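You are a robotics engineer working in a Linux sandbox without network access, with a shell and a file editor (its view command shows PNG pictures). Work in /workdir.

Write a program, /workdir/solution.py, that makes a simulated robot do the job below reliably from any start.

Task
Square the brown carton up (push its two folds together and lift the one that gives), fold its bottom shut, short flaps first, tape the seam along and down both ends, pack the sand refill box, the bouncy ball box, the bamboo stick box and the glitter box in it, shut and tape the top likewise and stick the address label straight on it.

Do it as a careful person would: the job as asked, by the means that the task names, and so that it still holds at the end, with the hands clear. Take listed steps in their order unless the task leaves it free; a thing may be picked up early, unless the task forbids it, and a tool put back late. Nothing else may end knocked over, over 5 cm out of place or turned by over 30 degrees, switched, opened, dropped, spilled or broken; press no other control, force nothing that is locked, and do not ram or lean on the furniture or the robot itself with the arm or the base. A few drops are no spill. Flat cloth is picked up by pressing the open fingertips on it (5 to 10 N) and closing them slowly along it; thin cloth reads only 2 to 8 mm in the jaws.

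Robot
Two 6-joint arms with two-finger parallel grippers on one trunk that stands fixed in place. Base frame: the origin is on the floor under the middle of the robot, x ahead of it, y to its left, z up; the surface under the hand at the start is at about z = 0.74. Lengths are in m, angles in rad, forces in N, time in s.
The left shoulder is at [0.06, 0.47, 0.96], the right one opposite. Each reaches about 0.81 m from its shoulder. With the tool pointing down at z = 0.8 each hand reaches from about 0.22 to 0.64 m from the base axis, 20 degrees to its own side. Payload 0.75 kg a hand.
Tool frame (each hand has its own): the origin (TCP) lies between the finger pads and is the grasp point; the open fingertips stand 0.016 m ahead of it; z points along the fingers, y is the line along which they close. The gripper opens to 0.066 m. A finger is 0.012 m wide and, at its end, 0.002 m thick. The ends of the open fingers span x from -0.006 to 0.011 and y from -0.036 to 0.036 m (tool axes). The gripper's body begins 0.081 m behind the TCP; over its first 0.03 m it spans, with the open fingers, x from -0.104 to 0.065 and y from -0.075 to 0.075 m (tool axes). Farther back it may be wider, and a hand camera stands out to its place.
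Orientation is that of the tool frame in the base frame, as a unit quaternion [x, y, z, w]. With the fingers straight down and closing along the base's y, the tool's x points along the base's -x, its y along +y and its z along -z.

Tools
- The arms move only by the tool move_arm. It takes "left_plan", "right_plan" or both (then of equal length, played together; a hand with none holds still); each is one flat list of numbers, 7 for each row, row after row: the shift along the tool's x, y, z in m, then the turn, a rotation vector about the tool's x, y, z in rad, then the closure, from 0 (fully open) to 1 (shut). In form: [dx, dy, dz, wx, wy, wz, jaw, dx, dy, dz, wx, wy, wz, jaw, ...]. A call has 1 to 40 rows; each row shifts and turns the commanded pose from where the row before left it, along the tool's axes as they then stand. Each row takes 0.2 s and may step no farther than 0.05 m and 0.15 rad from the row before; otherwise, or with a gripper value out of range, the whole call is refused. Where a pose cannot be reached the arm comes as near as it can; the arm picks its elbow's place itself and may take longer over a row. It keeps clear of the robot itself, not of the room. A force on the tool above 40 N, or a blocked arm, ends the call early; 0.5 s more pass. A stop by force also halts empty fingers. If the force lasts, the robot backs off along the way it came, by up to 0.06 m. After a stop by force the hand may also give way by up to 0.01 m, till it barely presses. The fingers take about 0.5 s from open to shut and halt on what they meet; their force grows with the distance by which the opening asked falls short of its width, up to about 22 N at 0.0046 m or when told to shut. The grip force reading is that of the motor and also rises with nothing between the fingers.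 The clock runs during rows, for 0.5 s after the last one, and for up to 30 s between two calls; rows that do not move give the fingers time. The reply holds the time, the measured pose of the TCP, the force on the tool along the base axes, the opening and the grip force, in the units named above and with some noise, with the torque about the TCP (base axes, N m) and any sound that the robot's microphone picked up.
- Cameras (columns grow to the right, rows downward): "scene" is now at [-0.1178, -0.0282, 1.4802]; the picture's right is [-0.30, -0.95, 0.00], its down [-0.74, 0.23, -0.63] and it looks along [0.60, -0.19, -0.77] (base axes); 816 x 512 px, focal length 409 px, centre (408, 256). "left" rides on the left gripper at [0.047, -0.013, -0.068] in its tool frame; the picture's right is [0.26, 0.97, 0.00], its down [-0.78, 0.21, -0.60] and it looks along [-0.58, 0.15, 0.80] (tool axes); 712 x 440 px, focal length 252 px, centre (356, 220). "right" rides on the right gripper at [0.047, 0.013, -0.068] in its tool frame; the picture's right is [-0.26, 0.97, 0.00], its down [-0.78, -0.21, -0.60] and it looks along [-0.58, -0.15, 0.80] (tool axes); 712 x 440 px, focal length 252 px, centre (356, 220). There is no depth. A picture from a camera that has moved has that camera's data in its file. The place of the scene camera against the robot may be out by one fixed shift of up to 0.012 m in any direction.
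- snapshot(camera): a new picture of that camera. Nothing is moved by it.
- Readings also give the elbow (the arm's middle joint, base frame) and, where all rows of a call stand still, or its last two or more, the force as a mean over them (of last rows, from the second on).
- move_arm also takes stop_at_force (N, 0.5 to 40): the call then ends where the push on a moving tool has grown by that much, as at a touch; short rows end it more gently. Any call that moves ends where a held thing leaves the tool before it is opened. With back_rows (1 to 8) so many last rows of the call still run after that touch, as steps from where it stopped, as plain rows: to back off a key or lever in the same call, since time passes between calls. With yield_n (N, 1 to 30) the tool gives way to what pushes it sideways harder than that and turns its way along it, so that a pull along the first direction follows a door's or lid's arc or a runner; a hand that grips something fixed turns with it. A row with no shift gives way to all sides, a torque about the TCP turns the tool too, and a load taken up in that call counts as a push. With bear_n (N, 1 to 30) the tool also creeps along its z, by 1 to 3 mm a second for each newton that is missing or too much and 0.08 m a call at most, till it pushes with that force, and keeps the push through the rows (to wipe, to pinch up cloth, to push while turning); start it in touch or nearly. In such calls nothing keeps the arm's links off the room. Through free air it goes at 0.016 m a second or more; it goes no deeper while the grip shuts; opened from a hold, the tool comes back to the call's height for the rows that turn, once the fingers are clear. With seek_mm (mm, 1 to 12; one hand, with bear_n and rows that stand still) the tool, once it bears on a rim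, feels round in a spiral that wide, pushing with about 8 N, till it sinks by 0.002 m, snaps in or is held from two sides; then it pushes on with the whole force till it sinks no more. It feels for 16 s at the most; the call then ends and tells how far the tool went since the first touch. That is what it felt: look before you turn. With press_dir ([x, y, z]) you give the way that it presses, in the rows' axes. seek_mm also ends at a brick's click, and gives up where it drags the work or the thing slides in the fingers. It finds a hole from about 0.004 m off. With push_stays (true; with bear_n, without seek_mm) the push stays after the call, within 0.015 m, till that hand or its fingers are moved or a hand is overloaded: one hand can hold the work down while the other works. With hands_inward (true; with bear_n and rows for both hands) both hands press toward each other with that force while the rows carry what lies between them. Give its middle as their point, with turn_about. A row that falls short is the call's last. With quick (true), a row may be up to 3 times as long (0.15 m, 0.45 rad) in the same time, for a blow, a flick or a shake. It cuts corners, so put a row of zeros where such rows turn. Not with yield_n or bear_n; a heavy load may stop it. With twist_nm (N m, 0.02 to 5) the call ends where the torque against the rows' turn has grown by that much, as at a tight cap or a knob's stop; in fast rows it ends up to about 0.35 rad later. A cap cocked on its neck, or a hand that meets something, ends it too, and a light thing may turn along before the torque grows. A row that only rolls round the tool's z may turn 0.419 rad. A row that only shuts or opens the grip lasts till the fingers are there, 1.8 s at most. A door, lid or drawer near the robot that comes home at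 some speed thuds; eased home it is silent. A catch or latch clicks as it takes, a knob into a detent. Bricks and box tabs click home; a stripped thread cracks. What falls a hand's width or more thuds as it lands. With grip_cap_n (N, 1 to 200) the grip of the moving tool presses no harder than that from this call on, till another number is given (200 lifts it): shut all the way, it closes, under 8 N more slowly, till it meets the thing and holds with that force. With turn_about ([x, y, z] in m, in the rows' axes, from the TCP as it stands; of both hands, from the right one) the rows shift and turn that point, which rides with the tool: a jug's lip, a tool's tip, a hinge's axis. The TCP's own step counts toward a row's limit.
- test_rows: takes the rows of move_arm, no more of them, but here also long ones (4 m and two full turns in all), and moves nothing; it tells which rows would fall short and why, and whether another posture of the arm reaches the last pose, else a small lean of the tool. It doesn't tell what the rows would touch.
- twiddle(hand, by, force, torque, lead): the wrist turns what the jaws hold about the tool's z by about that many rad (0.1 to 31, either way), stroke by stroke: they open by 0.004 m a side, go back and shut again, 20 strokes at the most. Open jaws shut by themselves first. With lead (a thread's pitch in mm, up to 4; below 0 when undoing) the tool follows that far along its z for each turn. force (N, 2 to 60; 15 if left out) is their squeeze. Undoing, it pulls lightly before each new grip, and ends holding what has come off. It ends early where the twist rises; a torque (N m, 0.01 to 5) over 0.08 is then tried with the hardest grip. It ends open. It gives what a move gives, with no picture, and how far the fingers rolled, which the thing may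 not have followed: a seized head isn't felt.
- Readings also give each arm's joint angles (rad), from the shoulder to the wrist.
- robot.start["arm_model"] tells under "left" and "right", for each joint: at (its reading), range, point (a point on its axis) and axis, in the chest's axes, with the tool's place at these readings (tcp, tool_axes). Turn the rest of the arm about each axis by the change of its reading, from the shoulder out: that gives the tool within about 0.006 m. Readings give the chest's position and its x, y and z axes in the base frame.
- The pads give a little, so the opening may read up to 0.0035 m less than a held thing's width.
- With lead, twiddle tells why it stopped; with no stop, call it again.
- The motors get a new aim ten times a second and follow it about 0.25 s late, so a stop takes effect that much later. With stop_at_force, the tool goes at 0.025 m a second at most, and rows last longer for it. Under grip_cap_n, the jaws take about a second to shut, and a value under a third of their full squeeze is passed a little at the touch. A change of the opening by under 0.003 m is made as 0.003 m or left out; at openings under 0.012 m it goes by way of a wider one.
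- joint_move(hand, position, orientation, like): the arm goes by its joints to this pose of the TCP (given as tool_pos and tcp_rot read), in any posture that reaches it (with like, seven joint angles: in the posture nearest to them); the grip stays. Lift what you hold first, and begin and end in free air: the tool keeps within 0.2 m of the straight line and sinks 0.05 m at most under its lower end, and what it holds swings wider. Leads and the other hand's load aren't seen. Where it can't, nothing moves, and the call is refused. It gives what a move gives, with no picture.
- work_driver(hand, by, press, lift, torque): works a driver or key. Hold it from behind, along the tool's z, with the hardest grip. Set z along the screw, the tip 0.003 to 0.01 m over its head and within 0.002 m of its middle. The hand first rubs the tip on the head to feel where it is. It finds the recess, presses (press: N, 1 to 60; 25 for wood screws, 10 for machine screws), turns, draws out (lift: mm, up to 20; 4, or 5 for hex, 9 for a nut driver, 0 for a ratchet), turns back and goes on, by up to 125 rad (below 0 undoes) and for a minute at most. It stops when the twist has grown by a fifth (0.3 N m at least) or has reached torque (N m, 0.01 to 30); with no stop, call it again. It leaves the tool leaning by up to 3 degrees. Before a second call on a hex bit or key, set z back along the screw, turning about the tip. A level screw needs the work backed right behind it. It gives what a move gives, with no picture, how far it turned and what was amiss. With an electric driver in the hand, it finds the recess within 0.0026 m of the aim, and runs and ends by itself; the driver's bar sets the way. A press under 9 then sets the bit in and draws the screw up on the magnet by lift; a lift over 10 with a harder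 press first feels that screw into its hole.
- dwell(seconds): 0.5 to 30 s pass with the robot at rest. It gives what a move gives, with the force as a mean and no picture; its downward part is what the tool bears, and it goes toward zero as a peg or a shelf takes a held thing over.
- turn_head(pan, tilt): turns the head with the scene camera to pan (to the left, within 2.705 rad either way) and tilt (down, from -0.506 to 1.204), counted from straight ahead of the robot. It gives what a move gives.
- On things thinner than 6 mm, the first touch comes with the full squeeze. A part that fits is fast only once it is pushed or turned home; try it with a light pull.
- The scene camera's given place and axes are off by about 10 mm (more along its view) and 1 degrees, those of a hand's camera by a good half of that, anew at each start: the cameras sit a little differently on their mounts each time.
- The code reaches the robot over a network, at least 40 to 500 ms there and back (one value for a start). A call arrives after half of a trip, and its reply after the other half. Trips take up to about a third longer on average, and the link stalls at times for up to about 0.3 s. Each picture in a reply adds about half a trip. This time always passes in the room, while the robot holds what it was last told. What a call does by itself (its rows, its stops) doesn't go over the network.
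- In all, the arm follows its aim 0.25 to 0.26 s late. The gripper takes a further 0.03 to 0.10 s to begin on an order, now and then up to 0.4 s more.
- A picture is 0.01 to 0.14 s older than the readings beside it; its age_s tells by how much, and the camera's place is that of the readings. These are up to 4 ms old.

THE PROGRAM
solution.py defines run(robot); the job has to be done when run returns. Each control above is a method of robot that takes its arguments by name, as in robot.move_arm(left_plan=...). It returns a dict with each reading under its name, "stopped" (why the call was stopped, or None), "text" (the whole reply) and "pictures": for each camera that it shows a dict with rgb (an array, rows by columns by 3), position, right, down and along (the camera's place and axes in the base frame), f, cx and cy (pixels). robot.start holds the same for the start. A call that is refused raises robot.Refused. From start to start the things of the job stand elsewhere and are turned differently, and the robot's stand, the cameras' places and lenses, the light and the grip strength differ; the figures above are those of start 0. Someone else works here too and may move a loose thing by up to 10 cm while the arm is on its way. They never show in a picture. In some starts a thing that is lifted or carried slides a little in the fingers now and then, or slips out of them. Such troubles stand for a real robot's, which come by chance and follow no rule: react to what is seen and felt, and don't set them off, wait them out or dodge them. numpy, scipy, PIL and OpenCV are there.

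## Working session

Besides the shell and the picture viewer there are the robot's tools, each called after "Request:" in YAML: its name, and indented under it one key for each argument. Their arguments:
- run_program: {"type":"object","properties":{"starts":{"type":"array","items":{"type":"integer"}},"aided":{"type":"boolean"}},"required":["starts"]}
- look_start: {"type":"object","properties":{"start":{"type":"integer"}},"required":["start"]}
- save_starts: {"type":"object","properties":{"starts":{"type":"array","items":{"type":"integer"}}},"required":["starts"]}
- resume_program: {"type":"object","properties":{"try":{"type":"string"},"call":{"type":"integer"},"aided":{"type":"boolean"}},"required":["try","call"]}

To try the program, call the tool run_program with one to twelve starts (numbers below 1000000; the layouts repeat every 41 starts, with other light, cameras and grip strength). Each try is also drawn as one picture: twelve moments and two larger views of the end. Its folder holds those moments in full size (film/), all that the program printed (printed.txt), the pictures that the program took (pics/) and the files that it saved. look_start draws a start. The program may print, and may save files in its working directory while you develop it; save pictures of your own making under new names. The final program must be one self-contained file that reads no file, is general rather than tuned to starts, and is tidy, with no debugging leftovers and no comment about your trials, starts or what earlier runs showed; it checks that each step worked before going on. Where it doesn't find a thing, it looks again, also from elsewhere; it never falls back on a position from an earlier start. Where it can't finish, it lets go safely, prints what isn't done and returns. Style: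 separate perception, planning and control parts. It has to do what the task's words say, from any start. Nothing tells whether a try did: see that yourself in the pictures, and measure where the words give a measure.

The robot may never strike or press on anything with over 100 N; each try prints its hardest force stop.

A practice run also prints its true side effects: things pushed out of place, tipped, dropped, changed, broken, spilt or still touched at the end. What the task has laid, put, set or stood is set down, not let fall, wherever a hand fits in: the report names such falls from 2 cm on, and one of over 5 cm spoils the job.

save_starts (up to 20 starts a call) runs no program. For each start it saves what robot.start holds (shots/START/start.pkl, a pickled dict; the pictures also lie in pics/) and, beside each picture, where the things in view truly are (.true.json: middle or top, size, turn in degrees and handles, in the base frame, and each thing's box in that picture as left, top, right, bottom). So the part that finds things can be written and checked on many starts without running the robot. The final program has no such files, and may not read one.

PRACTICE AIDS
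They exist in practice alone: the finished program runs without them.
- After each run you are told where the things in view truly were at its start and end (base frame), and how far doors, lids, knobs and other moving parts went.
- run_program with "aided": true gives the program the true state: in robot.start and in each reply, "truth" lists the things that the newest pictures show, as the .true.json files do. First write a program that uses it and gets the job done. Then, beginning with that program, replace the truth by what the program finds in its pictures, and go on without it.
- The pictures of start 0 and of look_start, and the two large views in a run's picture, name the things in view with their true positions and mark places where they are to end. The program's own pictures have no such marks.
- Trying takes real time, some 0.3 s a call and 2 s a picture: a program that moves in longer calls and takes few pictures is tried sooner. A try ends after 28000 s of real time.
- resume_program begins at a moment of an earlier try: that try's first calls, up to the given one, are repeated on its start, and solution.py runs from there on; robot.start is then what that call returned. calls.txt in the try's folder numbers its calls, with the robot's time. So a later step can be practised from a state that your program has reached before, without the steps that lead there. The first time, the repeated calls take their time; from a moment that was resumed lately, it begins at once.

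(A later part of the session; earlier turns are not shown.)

```bash
cd /workdir && sed -n 300,560p src/job.py; cat src/dev.py; cat mk.sh
```

```text
        self.room.carton = Carton(place, flaps=[[0] * 4, [90] * 4])
        if not near(self.eyes.carton().frame, place, 0.04, 0.3):
            raise Trouble("the carton does not stand")

    def set_for_shutting(self):
        self.slide_to(self.shutting_place(ON_BOTTOM), 0.02)

    def slide_to(self, place, height):
        self.carry(partial(sliding, place=place, height=height))
        self.room.carton.frame = place
        self.eyes.carton()

    # the flaps

    def spread_flaps(self):
        """Bend the long flaps outward, so that the hand fits between them."""
        rig = self.rig
        for seconds in (6, 12, 20):
            rig.set_jaw("left", 0.04)
            rig.set_jaw("right", 0)
            carton = self.reach_runs(lambda c: spreading_runs(c.rim(), c.flaps[0, 3]))
            far, own, first = partial(spread_far, carton.rim()), partial(spread_near, carton.rim()), carton.flaps[0, 3]
            rig.go(left=backed(far(first), 0.05), right=own(30))
            rig.settle(*HANDS)
            rig.go(left=far(first), right=own(12), shift=0.015)
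            rig.grip(left=0)
            shares = np.linspace(0, 1, 8)
            rig.go(left=[far(first - s * (53 + first)) for s in shares], right=[own(5 - 62 * s) for s in shares], shift=0.008)
            rig.wait(seconds)
            rig.go(left=[far(-42), far(-25), far(-25)], right=[lifted(own(a), -0.003) for a in (-42, -20, 35)], shift=0.015)
            rig.grip(left=0.03)
            rig.go(left=backed(far(-25), 0.07), right=lifted(own(35), 0.06))
            self.room.carton = self.room.carton.with_flaps(long=-22)
            if self.eyes.carton(flaps=LONG_FLAPS).flaps[0, LONG_FLAPS].max() < -13:
                return
        raise Trouble("the long flaps do not stay spread")

    def fold_short_flaps(self):
        rig = self.rig
        rig.set_jaw("left", JAW_SPAN)
        rig.set_jaw("right", JAW_SPAN)
        angles = np.linspace(0, 145 if self.room.carton.frame[2, 3] > ON_BOTTOM + 0.03 else 128, 13)
        for _ in range(3):
            rim = self.reach_runs(lambda c: [[push_short(c.rim(), h, a) for a in (-28, *angles[::3])] for h in HANDS]).rim()
            rig.go(**{h: push_short(rim, h, -15) for h in HANDS})
            rig.settle(*HANDS)
            rig.go(**{h: [push_short(rim, h, a) for a in angles] for h in HANDS}, shift=0.008)
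            rig.wait(5)
            rig.go(**{h: [push_short(rim, h, a) for a in (110, 85, 60)] + [lifted(push_short(rim, h, 20), 0.04)] for h in HANDS})
            self.room.carton = self.room.carton.with_flaps(short=70)
            if self.eyes.carton(flaps=SHORT_FLAPS).flaps[0, SHORT_FLAPS].min() > 55:
                return
        raise Trouble("the short flaps do not stay down")

    def fold_long_flaps(self):
        rig = self.rig
        rig.set_jaw("left", JAW_SPAN)
        rig.set_jaw("right", JAW_SPAN)

        def options(carton):
            rim, (_, near_angle, _, far_angle) = carton.rim(), carton.flaps[0]
            far, clear = partial(pinch_far, rim), press_short(rim, 35, -0.05)
            return {"left": [(None, [backed(clear, 0.07), clear, press_short(rim, 106), far(far_angle), far(25), far(68),
                                     backed(far(55), 0.06)])],
                    "right": [(yaw, [lifted(hold_shorts(rim, yaw, 50), 0.055), hold_shorts(rim, yaw, 104)]
                               + [push_near(rim, yaw, a) for a in (near_angle - 25, 98)]) for yaw in (-14, 14, 0, -25, 25)]}

        carton, keys = self.reach_carton(options)
        rim, (_, near_angle, _, far_angle) = carton.rim(), carton.flaps[0]
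        far, own, hold = partial(pinch_far, rim), partial(push_near, rim, keys["right"]), partial(hold_shorts, rim, keys["right"])
        rig.go(left=press_short(rim, 35, -0.05), right=hold(45))
        rig.settle(*HANDS)
        rig.go(left=[press_short(rim, 60, -0.044), press_short(rim, 85), press_short(rim, 106)], shift=0.008)
        rig.go(right=[hold(a) for a in (60, 75, 90, 104)], shift=0.008)
        rig.go(left=[press_short(rim, 70), far(far_angle)], shift=0.012)
        rig.grip(left=0)
        rig.go(left=[far(a) for a in np.linspace(far_angle, 38, 6)], shift=0.008)
        above = lifted(hold(104), 0.11)
        rig.go(right=above)
        rig.set_jaw("right", 0)
        rig.go(left=[far(50), far(60), far(70)], right=[above, lifted(own(near_angle - 25), 0.05), own(near_angle - 25)])
        rig.go(right=[own(a) for a in np.linspace(near_angle, 98, 8)], shift=0.01)
        rig.wait(3)
        rig.go(left=far(52))
        rig.grip(left=0.03)
        rig.go(left=backed(far(50), 0.06))
        rig.go(right=[own(70), own(40), lifted(own(10), 0.02)], shift=0.02)
        self.room.carton = carton.with_flaps(short=84, long=45)
        if self.eyes.carton(flaps=LONG_FLAPS).flaps[0, LONG_FLAPS].min() < 28:
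            raise Trouble("the long flaps do not stay down")

    # taping

    def take_gun(self):
        rig, room = self.rig, self.room
        rig.set_jaw("right", JAW_SPAN)
        for _ in range(4):
            planned = room.gun
            grip = planned @ GUN_GRIP
            self.reach(("gun", "table"), right=[(None, [backed(grip, 0.06), grip, lifted(grip, 0.035)])])
            if near(self.eyes.gun(), planned):
                break
        grip = room.gun @ GUN_GRIP
        self.gun_home = room.gun if self.gun_home is None else self.gun_home
        rig.go(right=backed(grip, 0.04))
        rig.settle("right")
        rig.go(right=grip, shift=0.015)
        rig.settle("right")
        rig.grip(right=0)
        rig.go(right=lifted(grip, 0.035), shift=0.015)
        room.gun = None
        self.gun_grip = self.eyes.grip_on_gun(GUN_GRIP)
        rig.arms["right"].load = balls_in_hand(self.gun_grip, GUN_BALLS)

    def put_gun_back(self):
        rig, put = self.rig, self.gun_home @ self.gun_grip
        self.reach(("table",), stay=True, right=[(None, [lifted(put, 0.035), put, backed(put, 0.06)])])
        rig.go(right=lifted(put, 0.015))
        rig.go(right=lifted(put, 0.001), shift=0.005)
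        rig.grip(right=0.05)
        rig.go(right=backed(put, 0.06))
        rig.arms["right"].load, self.room.gun = None, self.gun_home

    def tape(self):
        rig = self.rig
        self.take_gun()
        rig.set_jaw("left", JAW_SPAN)
        rim = self.reach_runs(lambda c: ([hold_longs(c.rim(), 0.085), hold_longs(c.rim(), 0)],
                                         [gun_at(c.rim(), *key) @ self.gun_grip for key in TAPE_KEYS]), ("carton", "table")).rim()
        rig.go(left=[hold_longs(rim, 0.06, y=-0.006), hold_longs(rim, 0.03, y=-0.004)], shift=0.01)
        rig.set_jaw("left", 0.05)
        rig.go(left=hold_longs(rim, -0.008), shift=0.006)
        gun = Taping(rig, rim, self.gun_grip)
        gun.up_first_wall()
        gun.onto_top()
        rig.go(left=hold_longs(rim, 0.05, 0.12))
        rig.set_jaw("left", 0)
        self.room.carton = self.room.carton.with_flaps(90, 90)
        self.reach(("carton",), stay=True, left=[(None, [hold_beside_seam(rim, 0.04), hold_beside_seam(rim, 0)])])
        rig.go(left=hold_beside_seam(rim, -0.011), shift=0.01)
        gun.along_top()
        gun.down_last_wall()
        gun.tear_off()
        rig.go(left=hold_beside_seam(rim, 0.08))
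        self.put_gun_back()
        if self.eyes.carton(flaps=LONG_FLAPS).flaps[0, LONG_FLAPS].min() < 80:
            raise Trouble("the tape does not hold")

    # the label

    def label(self):
        rig, room = self.rig, self.room
        if labelling_merit(room, room.carton.frame) < 0.4:
            self.slide_to(best_place(partial(labelling_merit, room), places_round(LABELLING_PLACE, ON_BOTTOM, (0.02, 0.02, 10)))[1], 0.02)
        rig.set_jaw("left", 0.03)
        rig.set_jaw("right", 0.054)
        yaw, pitch, flip = self.reach(("feeder",), left=peeling_options(room, room.carton.rim()))["left"]
        run = peeling_run(self.eyes.label(), yaw, pitch, flip)
        rig.go(left=run[1])
        rig.settle("left")
        rig.go(left=run[2], shift=0.007)
        rig.grip(left=0)
        rig.go(left=run[3:], shift=0.012)
        rig.arms["left"].load = np.array([[0, 0, 0.06, 0.04], [0, -0.03 * flip, 0.09, 0.04]])
        rim = self.reach_runs(lambda c: (laying_run(c.rim(), yaw, flip), [dab(c.rim(), -0.09, 0.06), dab(c.rim(), -0.03, 0)])).rim()
        rig.arms["left"].load = None
        run = laying_run(rim, yaw, flip)
        rig.go(left=run[0])
        rig.settle(*HANDS)
        rig.go(left=run[1:], shift=0.006)
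        rig.go(right=[dab(rim, -0.03, 0.02), dab(rim, -0.03, -0.004)], shift=0.012)
        rig.grip(left=0.013)
        rig.go(left=[shifted(run[-1], rim[:3, :3] @ (0.025, 0, 0.002)), backed(run[-1], 0.1)], shift=0.01)
        rig.go(right=[dab(rim, x, z) for x in (-0.03, -0.005, 0.02, 0.04, 0.058, -0.042) for z in (0.012, -0.006, -0.006, 0.012)], shift=0.02)
        rig.go(right=dab(rim, -0.05, 0.07))
        self.eyes.carton()


class Taping:
    """Rolls the held gun over the seam. Places are the roller's x and z in the rim frame, and the gun's pitch."""

    def __init__(self, rig, rim, grip):
        self.rig, self.rim, self.grip = rig, rim, grip
        self.roller = apply(inv(grip), ROLLER)
        self.key, self.trim, self.shift = vec(*TAPE_KEYS[0], 0, 0), vec(0, 0, 0.007), 0.0
        self.brace = rig.arms["left"].aim
        rig.heard("rip")

    def where(self):
        return apply(inv(self.rim) @ self.rig.pose("right"), self.roller) - self.shift * EX

    def roll(self, *keys, step=0.006):
        """Move through keys (x, z, pitch, force along x, force along z); True if more tape was laid."""
        rig, keys, run = self.rig, [self.key] + [vec(*key) for key in keys], []
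        for a, b in zip(keys, keys[1:]):
            n = int(max(1, np.ceil(np.abs((b - a) / (step, step, 5, 2.5, 2.5)).max())))
            run += [a + (b - a) * (i + 1) / n for i in range(n)]
        self.key, rim = keys[-1], self.rim @ pose(self.trim + self.shift * EX)
        way = rig.solve("right", [gun_at(rim, *key[:3]) @ self.grip for key in run])
        forces = [rim[:3, :3] @ (key[3], 0, key[4]) for key in run]
        rig.play(right=[pushing("right", q, self.roller, force) for q, force in zip(way, forces)],
                 left=[pushing("left", self.brace, (0, 0, TIP), -0.7 * force * (1, 1, 0)) for force in forces])
        x, z, _, force_x, force_z = self.key
        free = vec(force_x == 0, 1, force_z == 0)
        self.trim = np.clip(self.trim - 0.6 * free * (self.where() - (x, 0, z)), -0.018, 0.018)
        return rig.heard("rip")

    def up_first_wall(self):
        self.roll((-0.15, -0.04, -55, 0, 0), (-0.13, TAPE_DOWN, -55, 0, 0), step=0.012)
        for push in (5, 7.5, 10, 12.5, 15):
            if self.roll((-ON_WALL, TAPE_DOWN, -55, push, 0)):
                break
        else:
            raise Trouble("the tape does not stick")
        self.roll((-ON_WALL, -0.04, -55, push + 1.5, 0), (-ON_WALL, -0.024, -55, push + 1.5, 0))
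        self.roll((-ON_WALL, -0.004, -52, push + 1.5, 0))
        self.shift = np.clip(self.where()[0] + ON_WALL - 0.002, -0.01, 0.015)

    def onto_top(self):
        self.roll((-ON_WALL, 0.007, -38, 4, 0), (-0.109, 0.019, -18, 1, 0), (-0.1, ON_TOP + 0.005, -10, 0, 0))
        for x in (-0.088, -0.078, -0.066):
            self.roll((x, ON_TOP + 0.005, -3, 0, 0))
            if self.where()[0] > -0.096:
                self.roll((x + 0.004, ON_TOP, 0, 1, -3), (x + 0.014, ON_TOP, 1, 1, -6.5), (-0.05, ON_TOP, 2, 0, -6.5))
                if self.where()[2] > ON_TOP - 0.01:
                    return
            self.roll((self.where()[0] - 0.003, 0.032, -3, 0, 0))
        raise Trouble("the tape gun does not get onto the top")

    def along_top(self):
        self.brace = self.rig.arms["left"].aim
        for x, pitch in ((0.0, 8), (0.05, 15), (0.093, 24)):
            self.roll((x, ON_TOP, pitch, 0, -6.5), step=0.008)

    def down_last_wall(self):
        self.roll((0.103, ON_TOP, 38, 0, -2), (0.116, 0.014, 53, 0, 0), (0.128, 0.004, 62, 0, 0), (0.128, -0.008, 62, 0, 0))
        for push in (8, 12):
            laid = [self.roll((ON_WALL, z, 62, -push, 0)) for z in (-0.008, -0.028, TAPE_DOWN)]
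            if any(laid[1:]):
                return
            self.roll((0.128, TAPE_DOWN, 62, 0, 0), (0.128, -0.008, 62, 0, 0))

    def tear_off(self):
        self.roll((0.13, self.key[1], 45, 0, 0), (0.14, self.key[1], 32, 0, 0), (0.16, 0, 30, 0, 0), (0.17, 0.08, 30, 0, 0), step=0.012)


def run(robot):
    job = Job(robot)
    todo = job.steps()
    for i, (name, step) in enumerate(todo):
        try:
            step()
        except (Trouble, robot.Refused) as why:
            print(f"Stopped, because {why}. Not done: {', '.join(name for name, _ in todo[i:])}.")
            return


# ================================================================ development only
import os, json, pickle, signal, threading, builtins, time, traceback
np.set_printoptions(precision=3, suppress=True, linewidth=200)
MOCK = 'MOCK' in os.environ
CFG = dict(resume=None, stop=None, watch=3000, truth=False, rescue=False, verbose=(), keep=False, extra=False)
def print(*a, **k):
    if MOCK: builtins.print(*a, **k)
    else:
        with open('log.txt', 'a') as f: builtins.print(*a, **k, file=f)
import sys, types
if __name__ != 'solution':
    _m = sys.modules['solution'] = types.ModuleType('solution')
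    for _k, _v in list(globals().items()):
        if isinstance(_v, type) and _v.__module__ == __name__: _v.__module__ = 'solution'; setattr(_m, _k, _v)
def watchdog(seconds):
    def bark(*a): raise SystemError('watchdog')
    signal.signal(signal.SIGALRM, bark); signal.alarm(int(seconds))
    t = threading.Timer(seconds + 30, lambda: os._exit(3)); t.daemon = True; t.start()
OFFS = {12: ((16,-1,-12,-50,15,25), (-14,0,-7,31,20,4)), 21: ((11,-9,5,-67,-28,-71), (8,-13,26,13,-66,30)), 24: ((-9,8,-17,41,20,-82), (-13,-4,1,24,4,24))}
def which(robot):
    p = vec(*robot.start['left_tool_pos'])
    for n in range(200):
        f = f'/workdir/shots/{n}/start.pkl'
        if os.path.exists(f) and np.linalg.norm(pickle.load(open(f, 'rb'))['left_tool_pos'] - p) < 0.002: return n
def mm(v): return '[' + ' '.join('%.0f' % x for x in np.ravel(v) * 1000) + ']'
def nn(v): return '[' + ' '.join('%.0f' % x for x in np.ravel(v)) + ']'
def describe(c):
    F = c.frame
    return 'at%s yaw%.0f up%.2f th%.0f fl%s%s' % (mm(F[:3, 3]), deg(yaw_of(F)), F[2, 2], deg(c.skew), nn(c.flaps[0]), '' if np.abs(c.flaps[1]).max() < 4 or c.flaps[1].min() > 86 else nn(c.flaps[1]))
WALLS = ('left', 'front', 'right', 'back')
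def true_carton(things, flipped=False, skew=None, flaps=None):
    D = {t['name']: t for t in things if t['name'].startswith('brown carton') and 'inside' not in t['name']}
    th = [t['now'] if 'back' not in k else 180 - t['now'] for k, t in D.items() if k.endswith('wall')]
    th = rad(th[0]) if th else skew
    fl = np.zeros((2, 4)) if flaps is None else np.array(flaps)
    if flipped: fl = fl[::-1][:, [0, 3, 2, 1]]
    names = []
    for k, w in enumerate(WALLS):
        names.append('brown carton' + ('' if w == 'front' else f' {w} wall'))
        for e, end in enumerate(('bottom', 'top')):
            names.append(f'brown carton {w} {end} flap')
            if names[-1] in D: fl[e, k] = D[names[-1]]['now']
    M = Carton(np.eye(4), th, fl).panels().mean(axis=1)
    P = np.array([m for m, n in zip(M, names) if n in D]); Q = np.array([D[n]['centre'] for n in names if n in D])
    if len(P) < 3: return None
    R = Rotation.align_vectors(Q - Q.mean(0), P - P.mean(0))[0].as_matrix(); F = pose(Q.mean(0) - R @ P.mean(0), R)
    if F[2, 2] < -0.5: F, fl = F @ pose(R=rot_x(np.pi)), fl[::-1][:, [0, 3, 2, 1]]
    return Carton(F, th, fl)
def true_box(t):
    F = level(*t['centre'], rad(t['yaw'] + 90)); return Box(F, BOX_SIZES[t['name']])
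def true_gun(t): return level(*t['handles'][0], rad(t['yaw']))
def true_label(t):
    yaw = wrap(rad(t['yaw'] + 90), np.pi); return level(*t['centre'], yaw)
class Spy:
    def __init__(s, robot): s.r, s.n, s.start, s.Refused, s.t, s.pics = robot, 0, robot.start, robot.Refused, robot.start.get('t', 0), 0
    def __getattr__(s, k):
        def call(**kw):
            s.n += 1
            o = getattr(s.r, k)(**kw); s.last = o; s.t = o.get('t', s.t); s.pics += k == 'snapshot'
            if k == 'snapshot' and not MOCK:
                pic = o['pictures'][kw['camera']]; job = s.job
                rec = dict(camera=kw['camera'], n=s.n, step=s.step, tag=[f.name for f in traceback.extract_stack()][-7:-1], reading={a: b for a, b in {**job.rig.reading, **o}.items() if a not in ('pictures', 'text')}, loads={h: job.rig.arms[h].load for h in HANDS}, pic={a: b for a, b in pic.items() if a != 'rgb'},
                           room=job.room.__dict__, offsets={h: job.rig.arms[h].offset for h in HANDS}, jpg=cv2.imencode('.png', np.asarray(pic['rgb']))[1] if CFG['keep'] else None)
                with open('looks.pkl', 'ab') as f: pickle.dump(rec, f)
            for l in o.get('text', '').split('\n'):
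                if 'heard' in l and not MOCK: print('   t%.1f' % s.t, l)
            if 'out of reach' in o.get('text', ''): print('   t%.1f' % s.t, [l[:200] for l in o['text'].split('\n') if 'out of reach' in l])
            if o.get('stopped'): print('   t%.1f STOP' % s.t, o['stopped'][:110])
            return o
        return call
def hands(rig):
    return ' '.join('%s%se%sF%so%.0f' % (h[0], mm(apply(rig.pose(h), (0, 0, TIP))), mm(rig.pose(h)[:3, 3] - rig.aim(h)[:3, 3]), nn(rig.force(h)), rig.opening(h) * 1000) for h in HANDS)
def BOUNDS(n): return pickle.load(open('/workdir/v/bounds.pkl', 'rb'))[n]
class TruthEyes:
    def __init__(s, robot, rig, room): s.robot, s.rig, s.room, s.seen, s.flipped = robot, rig, room, {}, False
    def snap(s, c='scene'):
        o = s.robot.snapshot(camera=c); s.now = o.get('truth') or []; s.seen.update({t['name']: t for t in s.now}); return s.now
    def survey(s, stand_back):
        n = which(s.robot); room = s.room
        if not MOCK and CFG['stop'] != 1:
            for h, o in zip(HANDS, OFFS[n]): s.rig.set_offset(h, vec(*o) / 1000)
        s.seen = {t['name']: t for c in ('scene', 'left', 'right') for t in json.load(open(f'/workdir/shots/{n}/pics/000_{c}.true.json'))['things']}
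        room.carton = true_carton(s.seen.values()); room.boxes = {n: true_box(s.seen[n]) for n in BOX_SIZES if n in s.seen}
        room.feeder = true_label(s.seen['address label']); room.table_front, room.leaflet_front, room.table_left = BOUNDS(n)
        room.carton = Carton.lying_on(level(*room.carton.ground()[:2, 3], TABLE, yaw_of(room.carton.ground())), room.carton.skew)
        stand_back()
        if not MOCK: s.robot.turn_head(pan=-0.15, tilt=1.0); s.snap()
        room.gun = true_gun(s.seen['red tape gun']) if 'red tape gun' in s.seen else level(0.38, min(-0.478, room.carton.frame[1, 3] - 0.3), GUN_Z, 0.1)
        if CFG['stop'] == 1:
            for h in HANDS:
                P = survey_postures(h, room.carton.frame[:3, 3], room.blocks(), s.rig.arms[h].aim)
                for q in P: s.rig.travel(room.blocks(), **{h: q}); s.snap(h)
                stand_back()
            s.snap()
    def carton(s, skews=(), flaps=()):
        old = s.room.carton
        if MOCK:
            if skews and skews[0] < 0.1: s.room.carton = Carton.lying_on(old.ground(), rad(30))
            return s.room.carton
        if CFG['extra']: s.snap('left'); s.snap('right')
        c = true_carton(s.snap(), old.frame[2, 3] < ON_BOTTOM + 0.02 and old.frame[2, 2] > 0.5, old.skew, old.flaps)
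        print('t%.0f' % s.robot.t, 'carton', describe(c), hands(s.rig))
        if c.frame[2, 2] > 0.95: c.frame = level(*c.frame[:3, 3], yaw_of(c.frame))
        elif abs(c.frame[2, 2]) < 0.1: c = Carton.lying_on(level(*c.ground()[:2, 3], TABLE, yaw_of(c.ground())), c.skew)
        s.room.carton = c; return c
    def box(s, name, camera='scene'):
        old = s.room.boxes[name]
        if not MOCK and name in [t['name'] for t in s.snap(camera)]:
            b = true_box(s.seen[name])
            if gap(b.frame, old.frame)[1] > np.pi / 2: b.frame = b.frame @ level(0, 0, 0, np.pi)
            s.room.boxes[name] = b; print('t%.0f' % s.robot.t, name, mm(b.frame[:3, 3]), 'moved', mm(b.frame[:3, 3] - old.frame[:3, 3]), '%.0f' % deg(gap(b.frame, old.frame)[1]))
        return s.room.boxes[name]
    def gun(s, camera='scene'):
        if not MOCK: s.snap(camera); s.room.gun = true_gun(s.seen['red tape gun'])
        return s.room.gun
    def label(s):
        if not MOCK: s.snap('left')
        return s.room.feeder
    def grip_on_gun(s, grip):
        if not MOCK:
            s.snap('right'); g = s.seen['red tape gun']; G = s.rig.pose('right') @ inv(GUN_GRIP)
            print('   gun in hand', mm(G[:3, :3].T @ (g['centre'] - apply(G, [0.0938, 0.0169, 0]))), mm(G[:3, :3].T @ (g['handles'][0] - G[:3, 3])))
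        return GUN_GRIP
RealEyes = Eyes
def err(A, B, p=2 * np.pi): return mm((A - B)[:3, 3]) + '%.1f' % deg(wrap(yaw_of(A) - yaw_of(B), p))
class CheckedEyes(RealEyes):
    def view(s, camera):
        v = RealEyes.view(s, camera); t = s.robot.last.get('truth') or []
        s.now = {**getattr(s, 'now', {}), **{a['name']: a for a in t}}; s.cams = getattr(s, 'cams', '') + camera[0]; return v
    def followed(s, name, views, models, find):
        s.sup = -1; m = RealEyes.followed(s, name, views, models, find); s.sup = m.support(views); return m
    def fresh(s): s.now, s.cams, s.t0 = {}, '', time.process_time()
    def head(s): return 't%.0f %s %.1fs sup%.2f' % (s.robot.t, s.cams, time.process_time() - s.t0, s.sup)
    def survey(s, sb):
        s.fresh(); RealEyes.survey(s, sb); r, T = s.room, s.now
        print('survey', s.cams, mm(s.calibration), mm([r.table_front, r.leaflet_front, r.table_left]), describe(r.carton))
        if T: print('  err', err(r.carton.ground(), true_carton(T.values()).ground()), *[err(A, f(T[k])) for k, A, f in (('red tape gun', r.gun, true_gun), ('address label', r.feeder, true_label)) if k in T], *[err(b.frame, true_box(T[k]).frame, np.pi) for k, b in r.boxes.items() if k in T])
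    def carton(s, skews=(), flaps=()):
        s.fresh(); old = s.room.carton; c = None
        try: c = RealEyes.carton(s, skews, flaps)
        except Trouble:
            if not (s.now and CFG['rescue']): raise
        t = true_carton(s.now.values(), old.frame[2, 3] < ON_BOTTOM + 0.02 and old.frame[2, 2] > 0.5, old.skew, old.flaps) if s.now else None
        if t is None:
            if c is None: raise Trouble('lost')
            print(s.head(), 'carton', describe(c)); return c
        A, B = (k and (k.ground() if t.lies() else k.frame) for k in (c, t))
        bad = c is None or np.linalg.norm((A - B)[:2, 3]) > 0.014 or abs(wrap(yaw_of(A) - yaw_of(B))) > rad(5) or abs(c.skew - t.skew) > rad(7) or (len(flaps) and np.abs(c.flaps - t.flaps)[0, flaps].max() > 15)
        print(s.head(), 'carton', describe(t), 'err', c and err(A, B) + ' th%.0f ' % deg(c.skew - t.skew) + nn(c.flaps[0] - t.flaps[0]), 'BAD' * bool(bad))
        if bad and CFG['rescue']:
            if t.frame[2, 2] > 0.95: t.frame = level(*t.frame[:2, 3], old.frame[2, 3], yaw_of(t.frame))
            elif abs(t.frame[2, 2]) < 0.1: t = Carton.lying_on(level(*t.ground()[:2, 3], TABLE, yaw_of(t.ground())), t.skew)
            s.room.carton = c = t
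        return c
    def box(s, name):
        s.fresh(); old = s.room.boxes[name]; b = RealEyes.box(s, name)
        print(s.head(), name[:6], mm(b.frame[:3, 3]), 'moved', err(b.frame, old.frame), 'err', name in s.now and err(b.frame, true_box(s.now[name]).frame, np.pi)); return b
    def gun(s):
        s.fresh(); old = s.room.gun; g = RealEyes.gun(s); print(s.head(), 'gun moved', err(g, old), 'err', 'red tape gun' in s.now and err(g, true_gun(s.now['red tape gun']))); return g
    def label(s):
        s.fresh(); old = s.room.feeder; g = RealEyes.label(s); print(s.head(), 'label moved', err(g, old), 'err', 'address label' in s.now and err(g, true_label(s.now['address label']))); return g
    def grip_on_gun(s, grip):
        s.fresh(); new = RealEyes.grip_on_gun(s, grip); D = GUN_GRIP @ inv(new); G = s.rig.pose('right') @ inv(new); g = s.now.get('red tape gun')
        print('   gun in hand: roller', mm(apply(D, ROLLER) - ROLLER), 'turn', nn(deg(turn_of(D[:3, :3]))), 'o%.0f' % (1000 * s.rig.opening('right')), g and 'true centre/handle off ' + mm(G[:3, :3].T @ (g['centre'] - apply(G, [0.0938, 0.0169, 0]))) + mm(G[:3, :3].T @ (g['handles'][0] - G[:3, 3])))
        return new
_roll = Taping.roll
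def _logged_roll(s, *keys, **k):
    r = _roll(s, *keys, **k)
    if not MOCK: print('t%.0f' % s.rig.robot.t, 'roll', mm(s.key[:2]), nn(s.key[2:]), 'at', mm(s.where()), 'trim', mm(s.trim), 'sh%.0f' % (s.shift * 1000), r)
    return r
Taping.roll = _logged_roll
_play = Rig.play
def _logged_play(s, *a, **k):
    r = _play(s, *a, **k)
    if s.verbose and not MOCK:
        extra = ''
        if s.verbose > 1:
            o = s.robot.snapshot(camera='scene'); c = true_carton(o['truth'], False, np.pi / 2); extra = describe(c) if c else ''
            if s.robot.step == 14: extra = [(t['centre'], t['yaw'], t['tilt'], t['size']) for t in o['truth'] if t['name'] == 'address label']
        print('  t%.1f' % s.robot.t, hands(s), extra)
    return r
Rig.play, Rig.verbose = _logged_play, 0
_choose = choose
def run(robot):
    global Eyes
    watchdog(CFG['watch']); t0 = time.time()
    Eyes = TruthEyes if CFG['truth'] else CheckedEyes
    robot = Spy(robot); job = robot.job = Job(robot); todo = job.steps(); first = 0; saved = {}
    if CFG['resume'] and not MOCK:
        for run_name in CFG['resume']:
            D = pickle.load(open(f'/workdir/runs/{run_name}/states.pkl', 'rb'))
            miss = {i: abs(d['t'] - robot.t) + 100 * np.abs(d['q'] - joints_of(job.rig.reading, 'left')).max() for i, d in D.items()}
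            first = min(miss, key=miss.get)
            if miss[first] < 3: break
        else: raise SystemError('no state')
        saved = {i: d for i, d in D.items() if i <= first}; d = pickle.loads(D[first]['state']); robot.n = D[first]['n'] + robot.n
        for h in HANDS: job.rig.arms[h].__dict__.update(d['arms'][h])
        job.room.__dict__.update(d['room']); job.__dict__.update(d['job']); job.eyes.__dict__.update(d['eyes'])
    for i, (name, step) in enumerate(todo):
        if i < first: continue
        keep = lambda o, *skip: {k: v for k, v in o.__dict__.items() if k not in ('robot', 'rig', 'room', 'eyes')}
        if not MOCK:
            saved[i] = dict(t=robot.t, n=robot.n, q=joints_of(job.rig.reading, 'left'), state=pickle.dumps(dict(arms={h: a.__dict__ for h, a in job.rig.arms.items()}, room=job.room.__dict__, job=keep(job), eyes=keep(job.eyes))))
            pickle.dump(saved, open('states.pkl', 'wb'))
        print('## %d %s: t%.0f call %d pics %d real %.0f' % (i, name, robot.t, robot.n, robot.pics, time.time() - t0))
        if CFG['stop'] is not None and i >= CFG['stop']: return
        robot.step = i; job.rig.verbose = dict(CFG['verbose']).get(i, 0)
        try: step()
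        except (Trouble, robot.Refused) as why:
            print('!! TROUBLE t%.0f' % robot.t, name, why, [f'{f.name}:{f.lineno}' for f in traceback.extract_tb(why.__traceback__)][1:]); return
    print('## done t%.0f call %d real %.0f' % (robot.t, robot.n, time.time() - t0))
#!/bin/bash
# ./mk.sh final | ./mk.sh dev "resume=['049_start12'], stop=5"
cd /workdir; P="src/head.py src/kin.py src/world.py src/see.py src/plan.py src/ways.py src/ctl.py src/job.py"
if [ "$1" = final ]; then cat $P > solution.py; else cat $P src/dev.py $3 > solution.py; echo "CFG.update($2)" >> solution.py; fi
python3 -c "import solution"
```

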